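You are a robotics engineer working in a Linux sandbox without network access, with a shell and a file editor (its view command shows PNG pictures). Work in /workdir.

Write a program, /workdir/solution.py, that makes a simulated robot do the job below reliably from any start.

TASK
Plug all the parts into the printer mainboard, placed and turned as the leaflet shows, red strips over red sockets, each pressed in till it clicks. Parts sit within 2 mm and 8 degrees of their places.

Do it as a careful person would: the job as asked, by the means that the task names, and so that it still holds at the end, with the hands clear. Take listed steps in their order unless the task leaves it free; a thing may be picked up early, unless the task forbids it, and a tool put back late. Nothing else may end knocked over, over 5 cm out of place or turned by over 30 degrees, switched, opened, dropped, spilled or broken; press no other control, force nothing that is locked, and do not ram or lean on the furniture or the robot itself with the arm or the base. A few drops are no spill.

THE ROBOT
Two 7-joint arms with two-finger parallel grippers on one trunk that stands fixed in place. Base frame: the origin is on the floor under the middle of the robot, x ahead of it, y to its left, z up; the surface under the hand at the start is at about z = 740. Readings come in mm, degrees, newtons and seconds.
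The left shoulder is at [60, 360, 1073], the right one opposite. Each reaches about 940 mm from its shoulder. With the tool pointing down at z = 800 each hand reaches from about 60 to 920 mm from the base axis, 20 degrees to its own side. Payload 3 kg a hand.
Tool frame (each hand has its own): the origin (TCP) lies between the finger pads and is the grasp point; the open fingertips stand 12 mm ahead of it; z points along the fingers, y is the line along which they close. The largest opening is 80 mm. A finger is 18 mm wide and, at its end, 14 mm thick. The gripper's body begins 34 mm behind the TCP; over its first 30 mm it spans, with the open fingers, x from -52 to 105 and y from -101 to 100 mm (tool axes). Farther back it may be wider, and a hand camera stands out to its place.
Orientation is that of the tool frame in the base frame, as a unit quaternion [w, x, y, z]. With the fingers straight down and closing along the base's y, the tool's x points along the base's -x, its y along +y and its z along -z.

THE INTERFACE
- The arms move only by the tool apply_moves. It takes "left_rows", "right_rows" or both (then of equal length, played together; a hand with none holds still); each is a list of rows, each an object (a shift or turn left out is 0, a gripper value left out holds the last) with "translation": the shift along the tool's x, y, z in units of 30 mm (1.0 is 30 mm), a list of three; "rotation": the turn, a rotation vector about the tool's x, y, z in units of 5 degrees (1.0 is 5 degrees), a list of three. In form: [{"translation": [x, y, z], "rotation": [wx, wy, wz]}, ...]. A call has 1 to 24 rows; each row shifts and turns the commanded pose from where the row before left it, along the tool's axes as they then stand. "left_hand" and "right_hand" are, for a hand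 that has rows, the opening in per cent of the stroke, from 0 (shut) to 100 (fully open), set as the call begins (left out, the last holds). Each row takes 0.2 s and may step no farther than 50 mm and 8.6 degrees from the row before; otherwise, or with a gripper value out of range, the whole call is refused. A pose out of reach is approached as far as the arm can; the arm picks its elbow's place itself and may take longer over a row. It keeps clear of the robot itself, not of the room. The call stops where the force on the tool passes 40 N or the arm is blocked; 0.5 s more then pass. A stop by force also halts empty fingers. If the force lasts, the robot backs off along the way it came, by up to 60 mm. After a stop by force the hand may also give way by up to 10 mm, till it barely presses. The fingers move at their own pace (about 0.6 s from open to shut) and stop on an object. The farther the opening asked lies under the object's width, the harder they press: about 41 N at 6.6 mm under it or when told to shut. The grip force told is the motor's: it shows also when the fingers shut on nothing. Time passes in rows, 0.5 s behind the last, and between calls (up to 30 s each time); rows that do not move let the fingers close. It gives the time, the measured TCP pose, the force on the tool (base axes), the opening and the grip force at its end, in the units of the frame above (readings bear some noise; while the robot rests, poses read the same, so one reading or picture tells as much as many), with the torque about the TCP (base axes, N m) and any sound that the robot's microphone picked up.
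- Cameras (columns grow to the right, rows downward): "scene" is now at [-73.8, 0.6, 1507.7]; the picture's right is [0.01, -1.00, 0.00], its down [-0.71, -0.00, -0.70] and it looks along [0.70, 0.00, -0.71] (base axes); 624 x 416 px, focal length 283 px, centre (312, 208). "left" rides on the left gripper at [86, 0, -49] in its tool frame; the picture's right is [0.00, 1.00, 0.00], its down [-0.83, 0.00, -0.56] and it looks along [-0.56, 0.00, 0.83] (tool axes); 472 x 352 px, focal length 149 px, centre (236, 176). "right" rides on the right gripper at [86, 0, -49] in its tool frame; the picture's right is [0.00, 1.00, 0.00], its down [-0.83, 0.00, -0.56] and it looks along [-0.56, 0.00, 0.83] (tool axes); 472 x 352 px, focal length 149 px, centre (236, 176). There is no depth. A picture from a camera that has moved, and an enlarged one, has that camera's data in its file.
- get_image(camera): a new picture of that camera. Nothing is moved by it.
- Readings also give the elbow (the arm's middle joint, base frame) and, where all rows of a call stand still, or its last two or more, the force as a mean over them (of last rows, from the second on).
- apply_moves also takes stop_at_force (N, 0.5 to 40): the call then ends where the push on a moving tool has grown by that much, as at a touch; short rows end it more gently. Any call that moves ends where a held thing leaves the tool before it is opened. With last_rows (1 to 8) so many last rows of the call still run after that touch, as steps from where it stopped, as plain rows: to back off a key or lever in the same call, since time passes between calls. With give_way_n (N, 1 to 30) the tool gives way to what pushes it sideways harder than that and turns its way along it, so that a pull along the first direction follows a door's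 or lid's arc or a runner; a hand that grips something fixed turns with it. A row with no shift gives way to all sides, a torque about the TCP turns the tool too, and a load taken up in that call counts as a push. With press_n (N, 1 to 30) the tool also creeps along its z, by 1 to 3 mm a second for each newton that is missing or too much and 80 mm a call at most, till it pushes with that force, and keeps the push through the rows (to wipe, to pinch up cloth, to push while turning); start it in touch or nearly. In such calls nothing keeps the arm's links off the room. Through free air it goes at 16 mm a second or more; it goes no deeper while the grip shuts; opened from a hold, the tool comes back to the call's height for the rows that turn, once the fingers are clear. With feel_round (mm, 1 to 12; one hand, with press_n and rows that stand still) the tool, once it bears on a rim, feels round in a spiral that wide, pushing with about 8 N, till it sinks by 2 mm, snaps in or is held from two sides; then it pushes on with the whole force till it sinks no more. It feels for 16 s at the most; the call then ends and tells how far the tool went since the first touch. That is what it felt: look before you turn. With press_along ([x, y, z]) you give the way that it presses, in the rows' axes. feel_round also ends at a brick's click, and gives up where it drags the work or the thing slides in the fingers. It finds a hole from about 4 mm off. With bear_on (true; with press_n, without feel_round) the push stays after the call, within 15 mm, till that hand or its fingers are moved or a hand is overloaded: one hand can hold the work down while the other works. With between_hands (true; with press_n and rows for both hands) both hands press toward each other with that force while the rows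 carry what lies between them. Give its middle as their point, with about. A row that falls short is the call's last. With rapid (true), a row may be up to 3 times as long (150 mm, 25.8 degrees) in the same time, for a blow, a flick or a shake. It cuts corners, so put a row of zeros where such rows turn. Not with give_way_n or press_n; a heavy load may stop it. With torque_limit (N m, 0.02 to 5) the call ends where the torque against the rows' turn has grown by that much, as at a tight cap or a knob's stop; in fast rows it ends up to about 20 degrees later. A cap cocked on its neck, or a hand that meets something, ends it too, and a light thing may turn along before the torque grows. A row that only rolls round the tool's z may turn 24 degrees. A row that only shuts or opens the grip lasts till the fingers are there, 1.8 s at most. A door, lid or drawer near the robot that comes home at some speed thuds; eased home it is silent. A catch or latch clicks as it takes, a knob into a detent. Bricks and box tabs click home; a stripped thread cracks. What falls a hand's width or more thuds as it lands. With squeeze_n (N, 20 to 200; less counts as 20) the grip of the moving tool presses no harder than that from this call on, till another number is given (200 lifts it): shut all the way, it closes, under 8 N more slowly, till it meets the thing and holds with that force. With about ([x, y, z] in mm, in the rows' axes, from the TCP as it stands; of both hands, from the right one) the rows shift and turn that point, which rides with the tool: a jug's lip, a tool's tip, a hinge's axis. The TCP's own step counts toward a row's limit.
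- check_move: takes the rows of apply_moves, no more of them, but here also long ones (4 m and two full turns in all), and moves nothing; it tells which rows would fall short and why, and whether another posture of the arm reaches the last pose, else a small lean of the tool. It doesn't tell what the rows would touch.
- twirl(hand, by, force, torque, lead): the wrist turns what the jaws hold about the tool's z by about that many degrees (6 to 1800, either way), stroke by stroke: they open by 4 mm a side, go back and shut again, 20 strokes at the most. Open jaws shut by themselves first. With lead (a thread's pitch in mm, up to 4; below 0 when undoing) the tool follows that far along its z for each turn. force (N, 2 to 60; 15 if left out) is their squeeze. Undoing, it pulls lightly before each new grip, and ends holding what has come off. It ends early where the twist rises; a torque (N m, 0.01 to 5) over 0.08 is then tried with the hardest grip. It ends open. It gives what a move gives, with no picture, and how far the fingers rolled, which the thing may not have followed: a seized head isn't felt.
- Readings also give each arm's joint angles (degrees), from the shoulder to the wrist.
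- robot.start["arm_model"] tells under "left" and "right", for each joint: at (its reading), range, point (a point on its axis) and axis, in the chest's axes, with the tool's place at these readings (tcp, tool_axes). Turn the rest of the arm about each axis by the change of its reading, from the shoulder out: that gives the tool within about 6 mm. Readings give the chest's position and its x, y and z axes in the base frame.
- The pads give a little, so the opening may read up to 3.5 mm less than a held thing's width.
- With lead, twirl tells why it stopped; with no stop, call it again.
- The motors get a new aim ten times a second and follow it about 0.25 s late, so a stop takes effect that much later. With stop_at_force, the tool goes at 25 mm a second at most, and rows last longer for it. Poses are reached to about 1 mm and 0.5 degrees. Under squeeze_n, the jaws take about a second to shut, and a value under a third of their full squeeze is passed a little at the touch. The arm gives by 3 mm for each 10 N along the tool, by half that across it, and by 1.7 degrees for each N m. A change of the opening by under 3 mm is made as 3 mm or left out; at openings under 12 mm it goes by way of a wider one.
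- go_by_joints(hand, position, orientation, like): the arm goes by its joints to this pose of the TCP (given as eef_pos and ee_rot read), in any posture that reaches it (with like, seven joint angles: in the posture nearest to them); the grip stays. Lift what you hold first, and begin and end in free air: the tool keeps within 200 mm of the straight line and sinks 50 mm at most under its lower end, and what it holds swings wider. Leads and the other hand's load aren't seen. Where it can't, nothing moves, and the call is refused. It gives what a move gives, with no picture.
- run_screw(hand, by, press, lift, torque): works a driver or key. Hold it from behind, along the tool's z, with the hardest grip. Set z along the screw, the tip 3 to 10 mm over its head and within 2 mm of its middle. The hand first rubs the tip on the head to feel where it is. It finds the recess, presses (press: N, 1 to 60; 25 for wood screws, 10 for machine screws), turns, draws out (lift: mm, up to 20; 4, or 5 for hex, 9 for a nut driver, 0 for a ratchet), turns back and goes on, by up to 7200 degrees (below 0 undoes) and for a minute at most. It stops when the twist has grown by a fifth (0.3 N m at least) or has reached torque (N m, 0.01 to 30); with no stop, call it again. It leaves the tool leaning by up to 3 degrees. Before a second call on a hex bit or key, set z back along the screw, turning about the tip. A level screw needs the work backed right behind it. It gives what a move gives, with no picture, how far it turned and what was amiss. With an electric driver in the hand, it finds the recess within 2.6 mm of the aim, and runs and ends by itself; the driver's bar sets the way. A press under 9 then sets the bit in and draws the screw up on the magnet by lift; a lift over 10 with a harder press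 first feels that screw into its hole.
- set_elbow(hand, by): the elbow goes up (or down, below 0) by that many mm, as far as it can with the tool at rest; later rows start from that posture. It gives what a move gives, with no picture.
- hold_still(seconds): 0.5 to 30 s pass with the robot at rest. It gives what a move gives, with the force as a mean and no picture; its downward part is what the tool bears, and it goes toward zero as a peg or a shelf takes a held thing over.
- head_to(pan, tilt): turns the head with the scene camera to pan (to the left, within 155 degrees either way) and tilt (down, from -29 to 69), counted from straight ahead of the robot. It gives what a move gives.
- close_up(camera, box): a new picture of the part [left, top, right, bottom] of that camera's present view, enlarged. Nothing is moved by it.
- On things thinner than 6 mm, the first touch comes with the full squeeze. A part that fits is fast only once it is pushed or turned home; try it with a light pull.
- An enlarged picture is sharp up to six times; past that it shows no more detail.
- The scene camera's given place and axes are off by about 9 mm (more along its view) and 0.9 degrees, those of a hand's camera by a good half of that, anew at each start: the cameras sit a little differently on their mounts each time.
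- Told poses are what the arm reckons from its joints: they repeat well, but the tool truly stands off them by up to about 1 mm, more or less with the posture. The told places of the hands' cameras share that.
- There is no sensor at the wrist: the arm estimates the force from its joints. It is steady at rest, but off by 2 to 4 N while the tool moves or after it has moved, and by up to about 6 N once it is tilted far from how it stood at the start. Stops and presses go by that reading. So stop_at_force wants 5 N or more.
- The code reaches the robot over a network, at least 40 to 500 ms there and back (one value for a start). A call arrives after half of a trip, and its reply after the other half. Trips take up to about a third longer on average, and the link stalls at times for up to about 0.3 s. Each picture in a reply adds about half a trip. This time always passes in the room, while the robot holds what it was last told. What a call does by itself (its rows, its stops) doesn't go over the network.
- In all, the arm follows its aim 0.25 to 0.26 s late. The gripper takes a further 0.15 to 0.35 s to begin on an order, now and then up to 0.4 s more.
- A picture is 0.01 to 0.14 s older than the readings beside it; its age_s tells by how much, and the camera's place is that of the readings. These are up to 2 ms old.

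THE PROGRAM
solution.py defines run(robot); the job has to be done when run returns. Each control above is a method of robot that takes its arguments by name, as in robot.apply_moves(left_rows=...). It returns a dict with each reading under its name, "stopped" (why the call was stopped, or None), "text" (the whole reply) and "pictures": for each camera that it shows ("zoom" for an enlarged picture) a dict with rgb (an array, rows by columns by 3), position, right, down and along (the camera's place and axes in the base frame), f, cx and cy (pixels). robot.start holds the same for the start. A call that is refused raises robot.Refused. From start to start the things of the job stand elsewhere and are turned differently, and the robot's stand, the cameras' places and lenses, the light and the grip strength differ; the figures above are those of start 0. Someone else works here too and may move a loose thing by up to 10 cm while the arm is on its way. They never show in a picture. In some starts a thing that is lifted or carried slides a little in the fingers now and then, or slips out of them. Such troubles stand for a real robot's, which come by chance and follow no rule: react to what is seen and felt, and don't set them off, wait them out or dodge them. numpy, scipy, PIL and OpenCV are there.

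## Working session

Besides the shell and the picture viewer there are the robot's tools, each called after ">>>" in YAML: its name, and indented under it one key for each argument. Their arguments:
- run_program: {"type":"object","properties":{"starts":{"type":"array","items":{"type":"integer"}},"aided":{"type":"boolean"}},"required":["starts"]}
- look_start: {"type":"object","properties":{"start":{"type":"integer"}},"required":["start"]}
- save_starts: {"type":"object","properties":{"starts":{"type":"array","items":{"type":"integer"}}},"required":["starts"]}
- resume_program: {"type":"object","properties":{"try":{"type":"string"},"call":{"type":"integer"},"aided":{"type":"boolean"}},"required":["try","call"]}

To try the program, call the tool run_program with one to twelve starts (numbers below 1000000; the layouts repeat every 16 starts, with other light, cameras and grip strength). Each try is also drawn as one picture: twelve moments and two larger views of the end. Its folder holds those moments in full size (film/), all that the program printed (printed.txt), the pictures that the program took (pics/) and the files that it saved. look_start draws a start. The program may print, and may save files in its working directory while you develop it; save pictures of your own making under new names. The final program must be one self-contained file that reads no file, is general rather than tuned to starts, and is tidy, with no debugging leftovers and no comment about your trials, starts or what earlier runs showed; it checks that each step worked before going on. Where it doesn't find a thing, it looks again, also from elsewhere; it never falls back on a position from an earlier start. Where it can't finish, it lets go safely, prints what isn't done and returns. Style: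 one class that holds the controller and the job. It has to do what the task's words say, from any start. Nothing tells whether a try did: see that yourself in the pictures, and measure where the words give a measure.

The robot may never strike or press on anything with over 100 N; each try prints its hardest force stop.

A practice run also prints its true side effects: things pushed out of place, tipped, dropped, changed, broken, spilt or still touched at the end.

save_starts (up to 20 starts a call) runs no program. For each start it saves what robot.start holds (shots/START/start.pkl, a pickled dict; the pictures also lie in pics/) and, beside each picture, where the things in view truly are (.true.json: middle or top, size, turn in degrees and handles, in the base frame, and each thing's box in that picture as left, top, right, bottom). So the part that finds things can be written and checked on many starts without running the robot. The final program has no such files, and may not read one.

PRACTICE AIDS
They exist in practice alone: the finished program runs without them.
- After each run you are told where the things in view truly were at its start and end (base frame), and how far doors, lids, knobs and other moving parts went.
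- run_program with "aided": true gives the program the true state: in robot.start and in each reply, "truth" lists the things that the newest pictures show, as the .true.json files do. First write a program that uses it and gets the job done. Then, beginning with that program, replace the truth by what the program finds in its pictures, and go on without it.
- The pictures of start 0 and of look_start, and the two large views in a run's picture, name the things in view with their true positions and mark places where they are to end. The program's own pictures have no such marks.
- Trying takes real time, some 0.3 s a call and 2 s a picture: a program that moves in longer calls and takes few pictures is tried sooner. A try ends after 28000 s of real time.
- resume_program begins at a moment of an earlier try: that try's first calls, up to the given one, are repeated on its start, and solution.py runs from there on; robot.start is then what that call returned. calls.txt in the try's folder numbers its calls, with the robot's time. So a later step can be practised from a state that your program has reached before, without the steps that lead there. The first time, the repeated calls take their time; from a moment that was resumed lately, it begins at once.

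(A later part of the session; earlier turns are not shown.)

View /tmp/m.png

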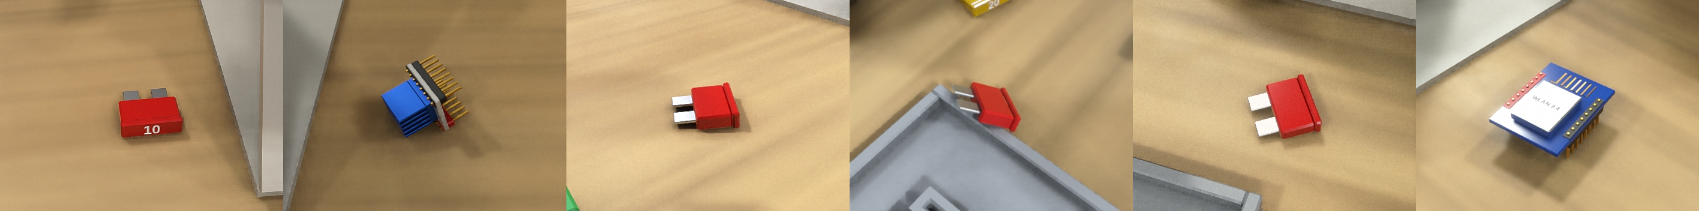

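```bash
cd /workdir && wc -l dev/*.py && cat dev/a_geom.py dev/b_models.py
```

```text
   126 dev/a_geom.py
   168 dev/b_models.py
    57 dev/base.py
    14 dev/build.py
   186 dev/c_match.py
   238 dev/d_search.py
   173 dev/e_plan.py
    14 dev/evalplan.py
    45 dev/evalrec.py
   481 dev/f_job.py
    41 dev/fitboard.py
    40 dev/fitboard2.py
    47 dev/fitfinger.py
    13 dev/fitleaf.py
    65 dev/fitparts.py
    31 dev/fitrest.py
    41 dev/fittray.py
    15 dev/mkexp.py
    11 dev/mont.py
    18 dev/replay.py
    14 dev/showrec.py
    77 dev/tools.py
    47 dev/z_debug.py
  1962 total
"""Plugs the loose parts into the printer mainboard in the leaflet's order.

Lengths are in mm and angles in degrees; a pose is a 4x4 matrix.
"""
import itertools
from types import SimpleNamespace as Record

import cv2
import numpy as np
from scipy.ndimage import gaussian_filter1d
from scipy.spatial import ConvexHull
from scipy.spatial.transform import Rotation

# ---------------------------------------------------------------- poses


def pose(at=(0, 0, 0), axes=None):
    T = np.eye(4)
    T[:3, 3] = at
    if axes is not None:
        T[:3, :3] = axes
    return T


def turn(x=0.0, y=0.0, z=0.0):
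    """The pose that only turns, by this rotation vector."""
    return pose(axes=cv2.Rodrigues(np.radians([x, y, z], dtype=float))[0])


def shift(x=0.0, y=0.0, z=0.0):
    return pose((x, y, z))


def inverse(T):
    return pose(-T[:3, :3].T @ T[:3, 3], T[:3, :3].T)


def apply(T, points):
    return np.asarray(points) @ T[:3, :3].T + T[:3, 3]


def rotvec(T):
    return Rotation.from_matrix(T[:3, :3]).as_rotvec(degrees=True)


def norm(v):
    return np.linalg.norm(v, axis=-1)


def unit(v):
    return np.asarray(v) / norm(v)[..., None]


def apart(A, B):
    """Distance and angle between two poses."""
    return norm(A[:3, 3] - B[:3, 3]), norm(rotvec(inverse(A) @ B))


def between(A, B, share):
    """The pose that lies this share of the straight way from A to B."""
    axes = A[:3, :3] @ turn(*share * rotvec(inverse(A) @ B))[:3, :3]
    return pose(A[:3, 3] + share * (B[:3, 3] - A[:3, 3]), axes)


def heading(v):
    return np.degrees(np.arctan2(v[1], v[0]))


def wrap(angle):
    return (angle + 180) % 360 - 180


# ---------------------------------------------------------------- shapes


def box(x, y, z, bevel=0.0):
    """Corners of a box. A span is (low, high), or a width centred on zero."""
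    spans = np.array([(-s / 2, s / 2) if np.isscalar(s) else s for s in (x, y, z)], float)
    corners = np.array(list(itertools.product(*spans)))
    if not bevel:
        return corners
    inward = bevel * np.sign(spans.mean(1) - corners)
    return np.vstack([corners + inward * (1 - np.eye(3)[k]) for k in range(3)])


def make_shape(solids, doubt=0.6):
    """A rigid thing made of convex solids, given as (colour, corners) pairs.

    doubt is how much it counts against a pose where a picture doesn't show those colours.
    """
    planes, colours, edges, ranges, clouds = [], [], [], [], []
    corner_count = 0
    for colour, corners in solids:
        hull = ConvexHull(corners)
        _, first, face = np.unique(hull.equations.round(4) + 0.0, axis=0, return_index=True, return_inverse=True)
        face = face.ravel() + len(planes)
        for k, (triangle, neighbours) in enumerate(zip(hull.simplices + corner_count, hull.neighbors)):
            edges += [(triangle[i - 1], triangle[i - 2], face[k], face[n])
                      for i, n in enumerate(neighbours) if face[k] < face[n]]
        ranges.append(slice(len(planes), len(planes) + len(first)))
        planes += list(hull.equations[first])
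        colours += [colour] * len(first)
        clouds.append(np.asarray(corners, float))
        corner_count += len(corners)
    planes = np.array(planes)
    keys = [f"{colour} {normal.round(1) + 0.0}" for colour, normal in zip(colours, planes[:, :3])]
    return Record(planes=planes, colours=np.array(colours), edges=np.array(edges), ranges=ranges, clouds=clouds,
                  corners=np.vstack(clouds), starts=np.cumsum([0] + [len(c) for c in clouds[:-1]]),
                  shades=np.unique(keys, return_inverse=True)[1], doubt=doubt)


def point_cloud(solids, spacing):
    """Points that cover the faces and edges of convex solids."""
    points = []
    for _, corners in solids:
        hull = ConvexHull(corners)
        for a, b in corners[np.unique(np.sort(hull.simplices[:, [0, 1, 1, 2, 2, 0]].reshape(-1, 2)), axis=0)]:
            points.append(np.linspace(a, b, 2 + int(norm(b - a) / spacing)))
        for plane in np.unique(hull.equations.round(4) + 0.0, axis=0):
            axes = np.linalg.svd(plane[None, :3])[2][1:]
            flat = corners @ axes.T
            grid = np.stack(np.meshgrid(*map(np.arange, flat.min(0), flat.max(0), [spacing] * 2)), -1).reshape(-1, 2)
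            grid = grid @ axes - plane[3] * plane[:3]
            points.append(grid[(grid @ hull.equations[:, :3].T + hull.equations[:, 3] < 0.05).all(1)])
    points = np.vstack(points)
    return points[np.unique(np.round(points / [spacing, spacing, spacing / 2] / 0.7), axis=0, return_index=True)[1]]
from a_geom import *
# ---------------------------------------------------------------- the things of the job
# A part's origin is where it rests on its socket, with the pins toward -z. In the board,
# all axes agree: x runs to the right of the leaflet's view from above, y to its top.

TABLE = 740.0


def pin_rows(pitch, top):
    solids = []
    for colour, x in (("red", -pitch / 2), ("black", pitch / 2)):
        solids += [(colour, box(2.2, 20.3, (0, 2.5)) + [x, 0, 0]), (colour, box(2.7, 20.3, (top, 4.4)) + [x, 0, 0])]
        solids += [("gold", box(0.66, 0.66, (-6, 0)) + [x, 2.54 * k - 8.89, 0]) for k in range(8)]
    return solids


def driver_solids():
    fins = [("blue", box(1.0, 14.0, (6.6, 16.5)) + [1.98 * k, 0, 0]) for k in range(-2, 3)]
    return pin_rows(12.7, 4.1) + fins + [("grey", box(15.3, 20.4, (2.5, 4.1))), ("blue", box(8.92, 14.0, (4.1, 6.6)))]


def wireless_solids():
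    shield = box(15.3, 18.3, (4.0, 7.15), 0.4) + [0, -4.1, 0]
    return pin_rows(22.86, 4.0) + [("blue", box(26.0, 34.0, (2.5, 4.0))), ("grey", shield)]


def relay_solids():
    pins = [("metal", box(0.67, 2.6, (-5.8, 0)) + [x, y, 0]) for x in (-5, 5) for y in (-5.6, 5.6)]
    return [("orange", box(15.5, 20.05, (0, 15.9), 0.68))] + pins


def terminal_solids():
    solids = [("green", box(20.42, 13.12, (0, 16.15), 0.8)), ("green", box(18.0, 7.03, (-7.9, 0.6), 0.58))]
    ring = [(1.68 * np.cos(a), y, 10.1 + 1.68 * np.sin(a)) for a in np.radians(range(22, 360, 45)) for y in (-7.3, 7.3)]
    for x in (-7.6, -2.53, 2.53, 7.6):
        solids += [("metal mark", np.array(ring) + [x, 0, 0]), ("black mark", box(3.2, 4.8, (16.15, 16.25)) + [x, 0, 0])]
    return solids


def fuse_solids(colour):
    blades = [("metal", box(5.2, 0.55, (-6.45, 0)) + [x, 0, 0]) for x in (-4.7, 4.7)]
    return [(colour, box(18.7, 4.55, (0, 11.0), 0.58)), (colour, box(19.3, 5.5, (10.5, 12.5), 0.46))] + blades


def card_solids():
    return [("black", box(24.05, 2.15, (-12, 20))), ("yellow mark", box(20.2, (-1.12, -1.07), (0.5, 18.1)))]


def resting_poses(solids):
    """The poses in which a thing lies stably on the level z = 0."""
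    volumes = [ConvexHull(corners).volume for _, corners in solids]
    centre = np.average([corners.mean(0) for _, corners in solids], 0, volumes)
    corners = np.vstack([corners for _, corners in solids])
    rests = []
    for plane in np.unique(ConvexHull(corners).equations.round(4) + 0.0, axis=0):
        T = pose((0, 0, -plane[3]), Rotation.align_vectors([[0, 0, -1]], [plane[:3]])[0].as_matrix())
        feet = apply(T, corners) - apply(T, centre) * [1, 1, 0]
        if ConvexHull(feet[feet[:, 2] < 0.05, :2]).equations[:, 2].max() < -1.5:
            rests.append(T)
    return rests


def make_kind(name, solids, colour, tips, split, twins=(), two_way=False):
    """A kind of part. The plugging hand's fingertips come down to the height tips; a hand that passes it on
    holds it below the height split. Moved by one of its twins, it looks much the same."""
    shape, solids = make_shape(solids), [solid for solid in solids if "mark" not in solid[0]]
    low, high = shape.corners.min(0), shape.corners.max(0)
    return Record(name=name, shape=shape, whole=shape, colour=colour, tips=tips, split=split, two_way=two_way,
                  twins=list(twins) + [turn(z=180)] * (not two_way), rests=resting_poses(solids), middle=(low + high) / 2,
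                  pins=-low[2], top=high[2], cloud=point_cloud(solids, 0.8))


def turned_about(height, *turns):
    return [shift(z=height) @ turn(*angles) @ shift(z=-height) for angles in turns]


PIN_STEPS = [shift(y=2.54), shift(y=-2.54)]
DRIVER = make_kind("stepper driver", driver_solids(), "blue", 5.4, 4.8, PIN_STEPS + [shift(x=2), shift(x=-2)])
WIRELESS = make_kind("wireless module", wireless_solids(), "blue", -2.0, -2.0, PIN_STEPS)
RELAY = make_kind("heater relay", relay_solids(), "orange", 3.0, 6.0, turned_about(8, (0, 90, 0), (0, 180, 0), (0, -90, 0)), True)
TERMINAL = make_kind("terminal block", terminal_solids(), "green", 3.0, 5.5, two_way=True)
FUSES = [make_kind(f"{colour} fuse", fuse_solids(colour), colour, 2.0, 5.0, turned_about(6.25, (0, 180, 0)), True)
         for colour in ("yellow", "blue", "red")]
CARD = make_kind("memory card", card_solids(), "yellow", 5.0, 6.0, turned_about(4, (0, 180, 0)))
KINDS = [DRIVER, WIRELESS, RELAY, TERMINAL, *FUSES, CARD]

# The leaflet's steps in their order: which kind of part goes where on the board.
STEPS = [(DRIVER, (x, 34, 20.2)) for x in (-42, -13, 16, 45, 74)]
STEPS += [(WIRELESS, (68, -26, 20.2)), (RELAY, (-2, -6, 19.8)), (TERMINAL, (-75, 34, 21.8)), (TERMINAL, (-75, -2, 21.8))]
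STEPS += [(fuse, (x, -40, 20.9)) for fuse, x in zip(FUSES, (-75, -41, -7))] + [(CARD, (30, -44, 24.0))]


def sockets(kind, at, floor, wall, colours):
    """The sockets for a kind of part, each a block with a dark slot in its top."""
    rows, slot = {DRIVER.name: ((-6.35, 6.35), (2.8, 20.5)), WIRELESS.name: ((-11.43, 11.43), (2.8, 20.5)),
                  RELAY.name: ((-5, 5), (2.85, 15.9)), TERMINAL.name: ((0,), (19.85, 8.8)),
                  CARD.name: ((0,), (25.8, 3.9))}.get(kind.name, ((0,), (16.4, 2.85)))
    solids = []
    for x, colour in zip(rows, colours):
        place = [at[0] + x, at[1], 0]
        solids += [(colour, box(slot[0] + 2 * wall, slot[1] + 2 * wall, (floor, at[2])) + place),
                   (f"black slot in {colour}", box(*slot, (at[2], at[2] + 0.01)) + place)]
    return solids


def walls(length, width, height):
    return [("grey wall", corners + offset) for side in (-1, 1) for corners, offset in (
        (box(3.8, width, (0, height)), [side * (length - 3.8) / 2, 0, 0]),
        (box(length - 7.6, 3.8, (0, height)), [0, side * (width - 3.8) / 2, 0]))]


def make_fixture(name, solids, plain, holders=(), spacing=1.5):
    """A thing that stands on the table; its plain solids have no edges that are worth fitting."""
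    *half, floor = plain[0][1].max(0) if holders else (0, 0, 0)
    return Record(name=name, shape=make_shape(solids), whole=make_shape(solids + plain, 0.1), holders=holders,
                  half=half, floor=floor,
                  cloud=point_cloud([s for s in solids + plain if "slot" not in s[0]], spacing))


def make_board():
    solids = walls(195.7, 125.7, 13.7) + [("black", box(13.9, 13.9, (12, 13.4)) + [30, -8, 0])]
    solids += [("black", box(6.45, 9.05, (12, 13.9)) + [x, -8, 0]) for x in (-49, -38, -27)]
    for kind, at in STEPS:
        colours = {RELAY.name: ["grey white"] * 2, TERMINAL.name: ["green"], CARD.name: ["grey metal"]}
        if any(kind is fuse for fuse in FUSES):
            solids += sockets(kind, at, 12, 2.0, ["black holder"])
        else:
            solids += sockets(kind, at, 12, 1.22, colours.get(kind.name, ["red", "black"]))
        if kind is DRIVER:
            solids.append(("grey white", box(12.1, 5.1, (12, 17.4)) + [at[0], 52.5, 0]))
    return make_fixture("mainboard", solids, [("board", box(188.1, 118.1, (0, 12)))], STEPS)


def make_tray(name, holders):
    solids = walls(200, 160, 8.7)
    for kind, at in holders:
        solids += sockets(kind, at, 4, 2.6, ["grey holder"] * 2)
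    return make_fixture(name, solids, [("grey floor", box(192.4, 152.4, (0, 4)))], holders)


def make_leaflet():
    def sheet(outline, front, back):
        return apply(shift(z=5) @ turn(x=-30), [(u, y, v) for u, v in outline for y in (front, back)])

    paper = [("grey", sheet(itertools.product((-210, 210), (0, 298)), 0, 8))]
    dark = [[(72, 11), (72, 80), (179, 80), (179, 11)], [(-88, 33), (-70, 87), (37, 65), (18, 11)],
            [(-197, 204), (-183, 242), (-105, 226), (-116, 187)]]
    pale = [[(-200, 28), (-200, 74), (-103, 65), (-118, 10)], [(-70, 100), (-52, 161), (200, 161), (200, 96)],
            [(-100, 195), (-83, 244), (200, 238), (200, 182)]]
    return make_fixture("leaflet", paper + [("dark", sheet(outline, -0.1, 0)) for outline in dark],
                        [("pale", sheet(outline, -0.1, 0)) for outline in pale], spacing=6.0)


BOARD, LEAFLET = make_board(), make_leaflet()
DRIVER_TRAY = make_tray("driver tray", [(WIRELESS if (x, y) == (62, -38) else DRIVER, (x, y, 12.4))
                                        for x in (-62, 0, 62) for y in (-38, 38)])
FUSE_TRAY = make_tray("fuse tray", [(TERMINAL, (-62, 45, 14.4)), (TERMINAL, (0, 45, 14.4)), (RELAY, (62, 45, 12.4)),
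                                    (FUSES[0], (-62, -40, 13)), (FUSES[1], (-31, 2, 13)), (FUSES[2], (0, -40, 13)),
                                    (CARD, (62, -40, 16))])


def finger_solids(opening):
    """The two fingers as the cameras see them, in the tool's frame."""
    outlines = [("black", [(0, -5.6), (0, 9.75), (9.37, 9.75), (9.37, -5.6)]),
                ("grey", [(9.37, -5.6), (9.37, 9.75), (14.2, 9.75), (14.4, -5.6)]),
                ("grey", [(8.1, -5.6), (14.4, -5.6), (26.9, -22), (18.6, -22)])]
    return [(colour, np.array([(x, side * (y + opening / 2), z) for x in (-8.9, 8.9) for y, z in outline]))
            for colour, outline in outlines for side in (-1, 1)]
```

```bash
cd /workdir && cat dev/c_match.py dev/d_search.py
```

```text
from a_geom import *
# ---------------------------------------------------------------- fitting shapes to pictures

BACKGROUND, HIDDEN = -1, -2


def make_view(picture, camera):
    """A picture with its lens and its camera's pose."""
    lens = np.array([[picture["f"], 0, picture["cx"] - 0.5], [0, picture["f"], picture["cy"] - 0.5], [0, 0, 1]])
    return Record(rgb=picture["rgb"].astype(np.float32), lens=lens, camera=camera, cache={})


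def told_camera(picture):
    axes = np.array([picture["right"], picture["down"], picture["along"]], float).T
    return pose(picture["position"], Rotation.from_matrix(axes).as_matrix())


def project(view, points):
    q = apply(inverse(view.camera), points) @ view.lens.T
    return q[..., :2] / np.maximum(q[..., 2:], 1e-3)


def sight(view, pixels):
    """Directions of the lines of sight through these pixels."""
    pixels = np.asarray(pixels, float)
    rays = np.concatenate([pixels, np.ones_like(pixels[..., :1])], -1) @ np.linalg.inv(view.lens).T
    return unit(rays @ view.camera[:3, :3].T)


def on_level(view, pixels, z):
    """Where the lines of sight through these pixels reach the height z."""
    rays, eye = sight(view, pixels), view.camera[:3, 3]
    return eye + rays * ((z - eye[2]) / np.minimum(rays[..., 2:], -1e-3))


def in_picture(view, pixels, border=0.0):
    return np.all((pixels >= border) & (pixels <= np.array(view.rgb.shape[1::-1]) - 1 - border), -1)


def cast(shape, T, view, pixels):
    """For each pixel the shape's nearest face, or BACKGROUND, and its inverse depth."""
    to_camera = inverse(view.camera) @ T
    normals = shape.planes[:, :3] @ to_camera[:3, :3].T
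    height = shape.planes[:, 3] - normals @ to_camera[:3, 3]
    ramps = -normals @ np.linalg.inv(view.lens) / np.where(np.abs(height) < 1e-9, 1e-9, height)[:, None]
    outline = project(view, apply(T, shape.corners))
    lows, highs = np.minimum.reduceat(outline, shape.starts), np.maximum.reduceat(outline, shape.starts)
    face, nearness = np.full(len(pixels), BACKGROUND), np.zeros(len(pixels))
    u, v = np.ascontiguousarray(pixels.T)
    if not len(pixels):
        return face, nearness
    for k in np.flatnonzero(np.all((highs > pixels.min(0)) & (lows < pixels.max(0)), 1)):
        faces = shape.ranges[k]
        front = height[faces] > 0
        inside = np.flatnonzero((u > lows[k, 0]) & (u < highs[k, 0]) & (v > lows[k, 1]) & (v < highs[k, 1]))
        if not len(inside) or not front.any():
            continue
        w = ramps[faces, :1] * u[inside] + ramps[faces, 1:2] * v[inside] + ramps[faces, 2:]
        enter = w[front].min(0)
        hit = (enter > w[~front].max(0)) & (enter > nearness[inside])
        face[inside[hit]] = faces.start + np.flatnonzero(front)[w[front][:, hit].argmin(0)]
        nearness[inside[hit]] = enter[hit]
    return face, nearness


def seen_faces(shape, T, view, pixels, others=()):
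    """The face that shows at each pixel; HIDDEN where one of the other things is in front."""
    flat = pixels.reshape(-1, 2)
    face, nearness = cast(shape, T, view, flat)
    for other, place in others:
        cover = cast(other, place, view, flat)[1]
        face[(face >= 0) & (cover > nearness)] = HIDDEN
    return face.reshape(pixels.shape[:-1])


def edge_samples(shape, T, view, spacing, others):
    """Points on the shape's visible edges, with their pixels and the edges' normals in the picture."""
    eye = apply(inverse(T), view.camera[:3, 3])
    front = shape.planes[:, :3] @ eye + shape.planes[:, 3] > 0
    edges = shape.edges[front[shape.edges[:, 2]] | front[shape.edges[:, 3]]]
    ends = project(view, apply(T, shape.corners))[edges[:, :2]]
    length = norm(ends[:, 1] - ends[:, 0])
    counts = np.minimum(np.floor(length / spacing + 0.2), 60).astype(int)
    which = np.repeat(np.arange(len(edges)), counts)
    share = (np.arange(len(which)) - np.repeat(np.cumsum(counts) - counts, counts) + 0.5) / counts[which]
    edges, run = edges[which], unit(ends[which, 1] - ends[which, 0])
    points = shape.corners[edges[:, 0]] * (1 - share[:, None]) + shape.corners[edges[:, 1]] * share[:, None]
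    pixels, normals = project(view, apply(T, points)), run[:, ::-1] * [1, -1]
    keep = np.flatnonzero(in_picture(view, pixels, 6))
    sides = seen_faces(shape, T, view, pixels[keep, None] + normals[keep, None] * [[-0.1], [0.1]], others)
    own = (sides[:, :, None] == edges[keep, None, 2:]).any((1, 2))
    shades = np.where(sides >= 0, shape.shades[sides], sides)
    keep = keep[own & (shades[:, 0] != shades[:, 1]) & (sides != HIDDEN).all(1)]
    spans = (length[which] / counts[which] * norm(points - eye) / view.lens[0, 0])[keep]
    return Record(points=points[keep], pixels=pixels[keep], normals=normals[keep], spans=spans)


def expected_profiles(shape, faces, profiles):
    """Paints lines across the edges: a colour for each kind of face, and local colours for the background."""
    labels = np.where(faces >= 0, shape.shades[faces], faces)
    change = np.ones(labels.shape, bool)
    change[:, 1:] = labels[:, 1:] != labels[:, :-1]
    stretch = np.cumsum(change).reshape(labels.shape) - 1
    borders = change.astype(np.float32)
    borders[:, 0] = 0
    trust = (1e-3 + np.exp(-25 * gaussian_filter1d(borders, 3.0, axis=1, mode="constant"))).ravel()
    group = np.where(labels >= 0, labels, shape.shades.max() + 1 + stretch).ravel()
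    sums = np.stack([np.bincount(group, trust * channel) for channel in profiles.reshape(-1, 3).T], 1)
    colours = sums / np.maximum(np.bincount(group, trust), 1e-9)[:, None]
    return colours[group].reshape(profiles.shape).astype(np.float32)


def match_edges(shape, T, view, scale, others=()):
    """How far each visible edge point lies from its edge in the picture, and how well the two agree."""
    found = edge_samples(shape, T, view, 3 + 2 * scale, others)
    count = len(found.points)
    found.offsets, found.quality, found.contrast = np.zeros((3, count))
    if not count:
        return found
    if scale not in view.cache:
        view.cache[scale] = cv2.GaussianBlur(view.rgb, (0, 0), 0.7 * scale)
    half, reach, step = 9, 9, 0.5 * scale
    along = (np.arange(-half - reach, half + reach) + 0.5) * step
    lines = (found.pixels[:, None] + found.normals[:, None] * along[:, None]).astype(np.float32)
    beside = (found.normals[:, None, ::-1] * [1, -1] * 1.2 * scale).astype(np.float32)
    profiles = sum(cv2.remap(view.cache[scale], lines + k * beside, None, cv2.INTER_LINEAR,
                             borderMode=cv2.BORDER_REPLICATE) for k in (-1, 0, 1)) / 3
    faces = seen_faces(shape, T, view, lines.astype(float), others)
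    painted = expected_profiles(shape, faces, profiles)
    wanted = np.diff(gaussian_filter1d(painted, np.hypot(0.7 * scale, 0.9) / step, axis=1, mode="nearest"), axis=1)
    wanted, slopes = wanted[:, reach:-reach], np.diff(profiles, axis=1)
    window = np.exp(-0.5 * (np.arange(1 - half, half) / 4.0) ** 2).astype(np.float32)
    energy = (wanted ** 2).sum(2) @ window
    shifted = np.lib.stride_tricks.sliding_window_view(slopes, 2 * half - 1, axis=1)
    product = np.einsum("ndct,ntc->nd", shifted, wanted * window[:, None], optimize=True)
    power = np.lib.stride_tricks.sliding_window_view((slopes ** 2).sum(2), 2 * half - 1, axis=1) @ window
    agreement = 2 * product / (energy[:, None] + power + 2.0)
    best = np.argmax(agreement[:, 1:-1] * (1 - 0.3 * (np.arange(1 - reach, reach) / reach) ** 2), 1) + 1
    likeness = product / np.sqrt(power + 0.25 * energy[:, None] + 2.0)
    low, mid, high = (likeness[np.arange(count), best + k] for k in (-1, 0, 1))
    nudge = np.clip(0.5 * (high - low) / np.maximum(2 * mid - low - high, 1e-6), -1, 1)
    found.offsets = (best - reach + nudge) * step
    found.quality = np.clip(agreement[np.arange(count), best], 0, 1)
    found.contrast = energy / (energy + 25.0) * (faces[:, half + reach - 5:half + reach + 5] != HIDDEN).all(1)
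    return found


def edge_jacobian(view, points, normals, centre):
    """Pixels of edge movement for each mm of shift and each degree of turn about the centre."""
    q = apply(inverse(view.camera), points)
    pull = np.c_[normals, -(normals * q[:, :2]).sum(1) / q[:, 2]] * view.lens[0, 0] / q[:, 2:]
    pull = pull @ view.camera[:3, :3].T
    return np.c_[pull, np.radians(np.cross(points - centre, pull))]


def fit(shape, T, views, scales=(4, 4, 2, 2, 1, 1, 1), others=(), prior=None):
    """Moves the shape till its edges lie on those in the views.

    prior is (pose, spread): six spreads, for the shift along and the turn about that pose's axes.
    Gives the pose, with the share and the length of the edges that are found in place.
    """
    share = length = 0.0
    for scale in scales:
        matches = [(view, match_edges(shape, T, view, scale, others)) for view in views]
        weights = np.concatenate([m.contrast * m.quality ** 2 for _, m in matches])
        if weights.sum() < 4:
            return Record(pose=T, share=0.0, length=0.0)
        centre = T[:3, 3]
        J = np.vstack([edge_jacobian(view, apply(T, m.points), m.normals, centre) for view, m in matches]) / scale
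        offsets = np.concatenate([m.offsets for _, m in matches]) / scale
        stiffness, pull = np.diag([0.5] * 3 + [0.05] * 3), np.zeros(6)
        if prior is not None:
            frame = np.kron(np.eye(2), prior[0][:3, :3])
            belief = frame @ np.diag(4.0 / np.square(prior[1])) @ frame.T
            stiffness = stiffness + belief
            pull = belief @ np.r_[prior[0][:3, 3] - centre, rotvec(prior[0] @ inverse(T))]
        step = np.zeros(6)
        for width in (4.0, 2.5, 1.5, 1.0, 0.7, 0.7):
            robust = weights / (1 + ((offsets - J @ step) / width) ** 2) ** 2
            step = np.linalg.solve(J.T @ (J * robust[:, None]) + stiffness, J.T @ (robust * offsets) + pull)
        T = pose(centre + step[:3], turn(*step[3:])[:3, :3] @ T[:3, :3])
        contrast = np.concatenate([m.contrast for _, m in matches])
        placed = contrast * np.concatenate([m.quality for _, m in matches]) * np.exp(-0.5 * (offsets - J @ step) ** 2)
        share = placed.sum() / contrast.sum()
        length = placed @ np.concatenate([m.spans for _, m in matches]) / len(views)
    return Record(pose=T, share=share, length=length)
from b_models import *
from c_match import *
# ---------------------------------------------------------------- finding shapes by their colours

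# Ranges of hue, saturation and value, and how much a match counts.
COLOURS = {
    "red": ((343, 372), (0.45, 2), (0.12, 2), 1.0),
    "orange": ((13, 35), (0.62, 2), (0.15, 2), 1.0),
    "yellow": ((39, 66), (0.63, 2), (0.20, 2), 1.0),
    "gold": ((28, 62), (0.56, 2), (0.15, 2), 0.3),
    "green": ((88, 150), (0.30, 2), (0.10, 2), 1.0),
    "board": ((95, 175), (0.25, 2), (0.08, 2), 1.0),
    "dark": ((110, 175), (0.35, 2), (0.05, 0.55), 1.0),
    "pale": ((85, 165), (0.15, 0.55), (0.30, 2), 1.0),
    "blue": ((190, 250), (0.36, 2), (0.08, 2), 1.0),
    "black": (None, (-1, 0.60), (-1, 0.30), 1.0),
    "grey": (None, (-1, 0.24), (0.25, 2), 0.7),
    "metal": (None, (-1, 0.28), (-1, 2), 0.7),
}
COLOUR_NAMES = list(COLOURS)


def sphere_points(count):
    z = 1 - (2 * np.arange(count) + 1) / count
    angle = np.arange(count) * np.pi * (3 - np.sqrt(5))
    return np.c_[np.sqrt(1 - z ** 2) * np.cos(angle), np.sqrt(1 - z ** 2) * np.sin(angle), z]


DIRECTIONS = sphere_points(200)


def colour_maps(view):
    """For each colour, how surely each pixel has it."""
    if "colours" not in view.cache:
        smooth = cv2.GaussianBlur(view.rgb, (0, 0), 0.7) / 255
        hue, saturation, value = cv2.split(cv2.cvtColor(np.clip(smooth, 0, 1), cv2.COLOR_RGB2HSV))

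        def within(x, span, soft):
            return np.clip(0.5 + np.minimum(x - span[0], span[1] - x) / soft, 0, 1)

        maps = []
        for hues, saturations, values, _ in COLOURS.values():
            sure = within(saturation, saturations, 0.12) * within(value, values, 0.1)
            if hues:
                sure *= within(wrap(hue - np.mean(hues)) + np.mean(hues), hues, 6)
            maps.append(sure)
        view.cache["colours"] = np.array(maps, np.float32)
    return view.cache["colours"]


def colour_map(view, colour):
    return colour_maps(view)[COLOUR_NAMES.index(colour)]


def evidence(view, blur, doubt):
    """For each colour, what it says for a pose that a pixel should have it; a common colour says little."""
    key = ("evidence", blur, doubt)
    if key not in view.cache:
        layers = []
        for sure, (*_, weight) in zip(colour_maps(view), COLOURS.values()):
            layer = weight * (sure * (1 - sure.mean()) - doubt * (1 - sure))
            layers.append(cv2.copyMakeBorder(cv2.GaussianBlur(layer, (0, 0), blur), 1, 1, 1, 1, cv2.BORDER_CONSTANT))
        view.cache[key] = np.array(layers)
    return view.cache[key]


def surface(shape, count=700):
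    """Points on the shape's skin with their colours, and the area each shows toward each direction."""
    if not hasattr(shape, "skin"):
        random = np.random.default_rng(0)
        triangles, faces = [], []
        for cloud, own in zip(shape.clouds, shape.ranges):
            hull = ConvexHull(cloud)
            triangles.append(cloud[hull.simplices])
            faces.append(own.start + np.argmax(hull.equations[:, :3] @ shape.planes[own, :3].T, 1))
        triangles, faces = np.vstack(triangles), np.concatenate(faces)
        areas = norm(np.cross(triangles[:, 1] - triangles[:, 0], triangles[:, 2] - triangles[:, 0])) / 2
        chosen = np.searchsorted(np.cumsum(areas), (np.arange(2 * count) + 0.5) / (2 * count) * areas.sum())
        points = np.einsum("nk,nkc->nc", random.dirichlet([1, 1, 1], len(chosen)), triangles[chosen])
        normals = shape.planes[faces[chosen], :3]
        shown = np.maximum(DIRECTIONS @ normals.T, 0) * areas.sum() / len(chosen)
        for own in shape.ranges:
            height = (points + 0.003 * normals) @ shape.planes[own, :3].T + shape.planes[own, 3]
            rate = (DIRECTIONS @ shape.planes[own, :3].T)[:, None] + 1e-9
            reach = -height / rate
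            shown *= np.where(rate < 0, reach, 0).max(2) >= np.where(rate > 0, reach, np.inf).min(2)
        keep = shown.mean(0) > 0.15 * shown.mean()
        colours = np.array([COLOUR_NAMES.index(name.split()[0]) for name in shape.colours[faces[chosen]]])
        shape.skin = Record(points=points[keep].astype(np.float32), colours=colours[keep],
                            shown=shown[:, keep].astype(np.float32), middle=points.mean(0))
    return shape.skin


def shown_areas(skin, poses, view):
    toward = view.camera[:3, 3] - poses[:, :3, :3] @ skin.middle - poses[:, :3, 3]
    return skin.shown[np.argmax(np.einsum("kij,ki->kj", poses[:, :3, :3], toward) @ DIRECTIONS.T, 1)]


def colour_scores(shape, poses, views, blur):
    """For each pose, the area in mm2 that has the expected colours less the area that has not."""
    skin = surface(shape)
    total = np.zeros(len(poses))
    for view in views:
        to_pixels = (view.lens @ (inverse(view.camera) @ poses)[:, :3]).astype(np.float32)
        distance = norm(apply(poses[0], skin.middle) - view.camera[:3, 3])
        layers = evidence(view, max(0.5 * round(2 * blur * view.lens[0, 0] / distance), 0.5), shape.doubt)
        for chunk in np.array_split(np.arange(len(poses)), 1 + len(poses) // 400):
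            q = to_pixels[chunk, :, :3] @ skin.points.T + to_pixels[chunk, :, 3:]
            depth = np.maximum(q[:, 2], 1)
            u = np.clip(q[:, 0] / depth + 1.5, 0, layers.shape[2] - 1).astype(int)
            v = np.clip(q[:, 1] / depth + 1.5, 0, layers.shape[1] - 1).astype(int)
            total[chunk] += (layers[skin.colours, v, u] * shown_areas(skin, poses[chunk], view)).sum(1)
    return total / len(views)


def climb(shape, T, views, spread, blur, rounds=8, tries=80):
    """A random search round the pose for the best colour score; spread is in base axes."""
    random = np.random.default_rng(0)
    middle, spread = surface(shape).middle, np.array(spread, float)
    for k in range(rounds):
        steps = random.normal(size=(tries, 6)) * spread * 0.78 ** k
        steps[0] = 0
        poses = np.tile(np.eye(4), (tries, 1, 1))
        poses[:, :3, :3] = Rotation.from_rotvec(steps[:, 3:], degrees=True).as_matrix() @ T[:3, :3]
        poses[:, :3, 3] = apply(T, middle) + steps[:, :3] - poses[:, :3, :3] @ middle
        step = steps[np.argsort(-colour_scores(shape, poses, views, blur))[:tries // 12]].mean(0)
        axes = turn(*step[3:])[:3, :3] @ T[:3, :3]
        T = pose(apply(T, middle) + step[:3] - axes @ middle, axes)
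    return T, colour_scores(shape, T[None], views, blur)[0]


def patches(mask, least):
    """The pixels of each connected patch, the largest first."""
    count, labels, stats, _ = cv2.connectedComponentsWithStats(mask.astype(np.uint8))
    found = []
    for k in np.argsort(-stats[1:, 4]) + 1:
        left, top, width, height, area = stats[k]
        if area >= least:
            found.append(np.argwhere(labels[top:top + height, left:left + width] == k)[:, ::-1] + [left, top])
    return found


def all_turns():
    turns = [Rotation.align_vectors([[0, 0, 1]], [up])[0] for up in sphere_points(130)]
    yaws = Rotation.from_euler("z", np.arange(0, 360, 18)[:, None], degrees=True)
    return np.vstack([(yaws * tilt).as_matrix() for tilt in turns])


TURNS = all_turns()


def search(kind, centre, views, keep):
    """Likely poses of a part whose main colour is seen round the centre: lying in each of its ways, or turned anyhow."""
    skin = surface(kind.shape)
    main = skin.colours == COLOUR_NAMES.index(kind.colour)
    lying = [np.array([(turn(z=yaw) @ rest)[:3, :3] for yaw in range(0, 360, 10)]) for rest in kind.rests]
    found = []
    for turns, count, tilt in [(TURNS, keep, 9)] + [(turns, 2, 0) for turns in lying]:
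        poses = np.tile(np.eye(4), (len(turns), 1, 1))
        poses[:, :3, :3], poses[:, :3, 3] = turns, centre
        areas = sum(shown_areas(skin, poses, view)[:, main] for view in views) + 1e-6
        poses[:, :3, 3] -= np.einsum("kij,kj->ki", turns, areas @ skin.points[main] / areas.sum(1, keepdims=True))
        scores = colour_scores(kind.shape, poses, views, 1.0)
        for _ in range(count):
            best = np.argmax(scores)
            scores[np.einsum("kij,ij->k", turns, turns[best]) > 1 + 2 * np.cos(np.radians(40))] = -np.inf
            found.append(climb(kind.shape, poses[best], views, [1.5] * 3 + [tilt, tilt, 9], 0.6, rounds=7, tries=60))
    return [T for T, _ in sorted(found, key=lambda entry: -entry[1])[:keep]]


def search_standing(fixture, views, middle, reach, yaws):
    """The poses on the table, within reach of the middle, where a fixture's colours agree best."""
    steps = np.arange(-reach, reach + 1, 20.0)
    spots = np.array([(middle[0] + x, middle[1] + y, TABLE) for x in steps[np.abs(steps) < 330] for y in steps])
    poses = np.array([turn(z=yaw) for yaw in yaws]).repeat(len(spots), 0)
    poses[:, :3, 3] = np.tile(spots, (len(yaws), 1))
    scores = colour_scores(fixture.whole, poses, views, 8.0)
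    found = []
    for _ in range(3):
        best = poses[np.argmax(scores)]
        scores[norm(poses[:, :3, 3] - best[:3, 3]) < 70] = -np.inf
        found.append(climb(fixture.whole, best, views, [8, 8, 0, 0, 0, 4], 2.0))
    return [T for T, _ in sorted(found, key=lambda entry: -entry[1])]


def fit_standing(fixture, T, views, scales, others=(), play=0.5):
    """Fits a fixture that stands level on the table, give or take the play in mm and degrees."""
    level = pose([*T[:2, 3], TABLE], turn(z=heading(T[:, 0]))[:3, :3])
    return fit(fixture.shape, T, views, scales, others, (level, [20, 20, 2 * play, play / 3, play / 3, 10]))


def rate(kind, T, views, scales, others, prior=None):
    """Fits a part, and rates the result by its edges and by its colours."""
    found = fit(kind.shape, T, views, scales, others, prior)
    found.kind, found.colours = kind, colour_scores(kind.shape, found.pose[None], views, 0.3)[0]
    found.sunk = max(TABLE - 1.5 - apply(found.pose, kind.shape.corners)[:, 2].min(), 0)
    found.merit = found.share * (found.length + 0.5 * max(found.colours, 0)) / (1 + found.sunk / 5)
    return found


def best_of(fits):
    return max(fits, key=lambda found: found.merit)


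def recognise(kind, guesses, views, others):
    """The best fit of a kind of part from these guesses, and from the poses that look much like the best."""
    rough = sorted((rate(kind, T, views, (4, 3, 2), others) for T in guesses), key=lambda found: -found.merit)
    rough = rough[:2] + [rate(kind, rough[0].pose @ twin, views, (4, 3, 2), others) for twin in kind.twins]
    rough.sort(key=lambda found: -found.merit)
    return best_of(rate(kind, found.pose, views, (2, 2, 1, 1), others) for found in rough[:3])


def colour_spots(view, colour, things):
    """Patches of a colour that none of the known things accounts for: their middles and sizes in mm2."""
    mask = cv2.morphologyEx((colour_map(view, colour) > 0.5).astype(np.uint8), cv2.MORPH_CLOSE, np.ones((3, 3)))
    pixels = np.argwhere(mask)[:, ::-1].astype(float)
    covered = np.zeros_like(mask)
    for thing in things:
        face = cast(thing.kind.whole, thing.pose, view, pixels)[0]
        names = np.array([name.split()[0].replace("board", "green") for name in thing.kind.whole.colours])
        own = (face >= 0) & ((names[face] == colour) | (thing.kind is LEAFLET))
        covered[tuple(pixels[own, ::-1].astype(int).T)] = 1
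    per_mm = view.lens[0, 0] / norm(on_level(view, np.array(mask.shape[::-1]) / 2, TABLE) - view.camera[:3, 3])
    covered = cv2.dilate(covered, np.ones((2 * int(2.5 * per_mm) + 1,) * 2, np.uint8))
    spots = []
    for patch in patches(mask > covered, 8):
        point = on_level(view, patch.mean(0), TABLE + 10)
        area = len(patch) * (apply(inverse(view.camera), point)[2] / view.lens[0, 0]) ** 2
        if 20 < area < 1500:
            spots.append(Record(colour=colour, point=point, area=area, ray=sight(view, patch.mean(0)), view=view))
    return spots


def crossing(spots):
    """The point nearest to the lines of sight to these spots, drawn lightly to the height of a lying part."""
    across = [np.eye(3) - np.outer(spot.ray, spot.ray) for spot in spots] + [np.diag([0, 0, 0.01])]
    through = [spot.view.camera[:3, 3] for spot in spots] + [spots[0].point]
    return np.linalg.solve(sum(across), sum(A @ point for A, point in zip(across, through)))
```

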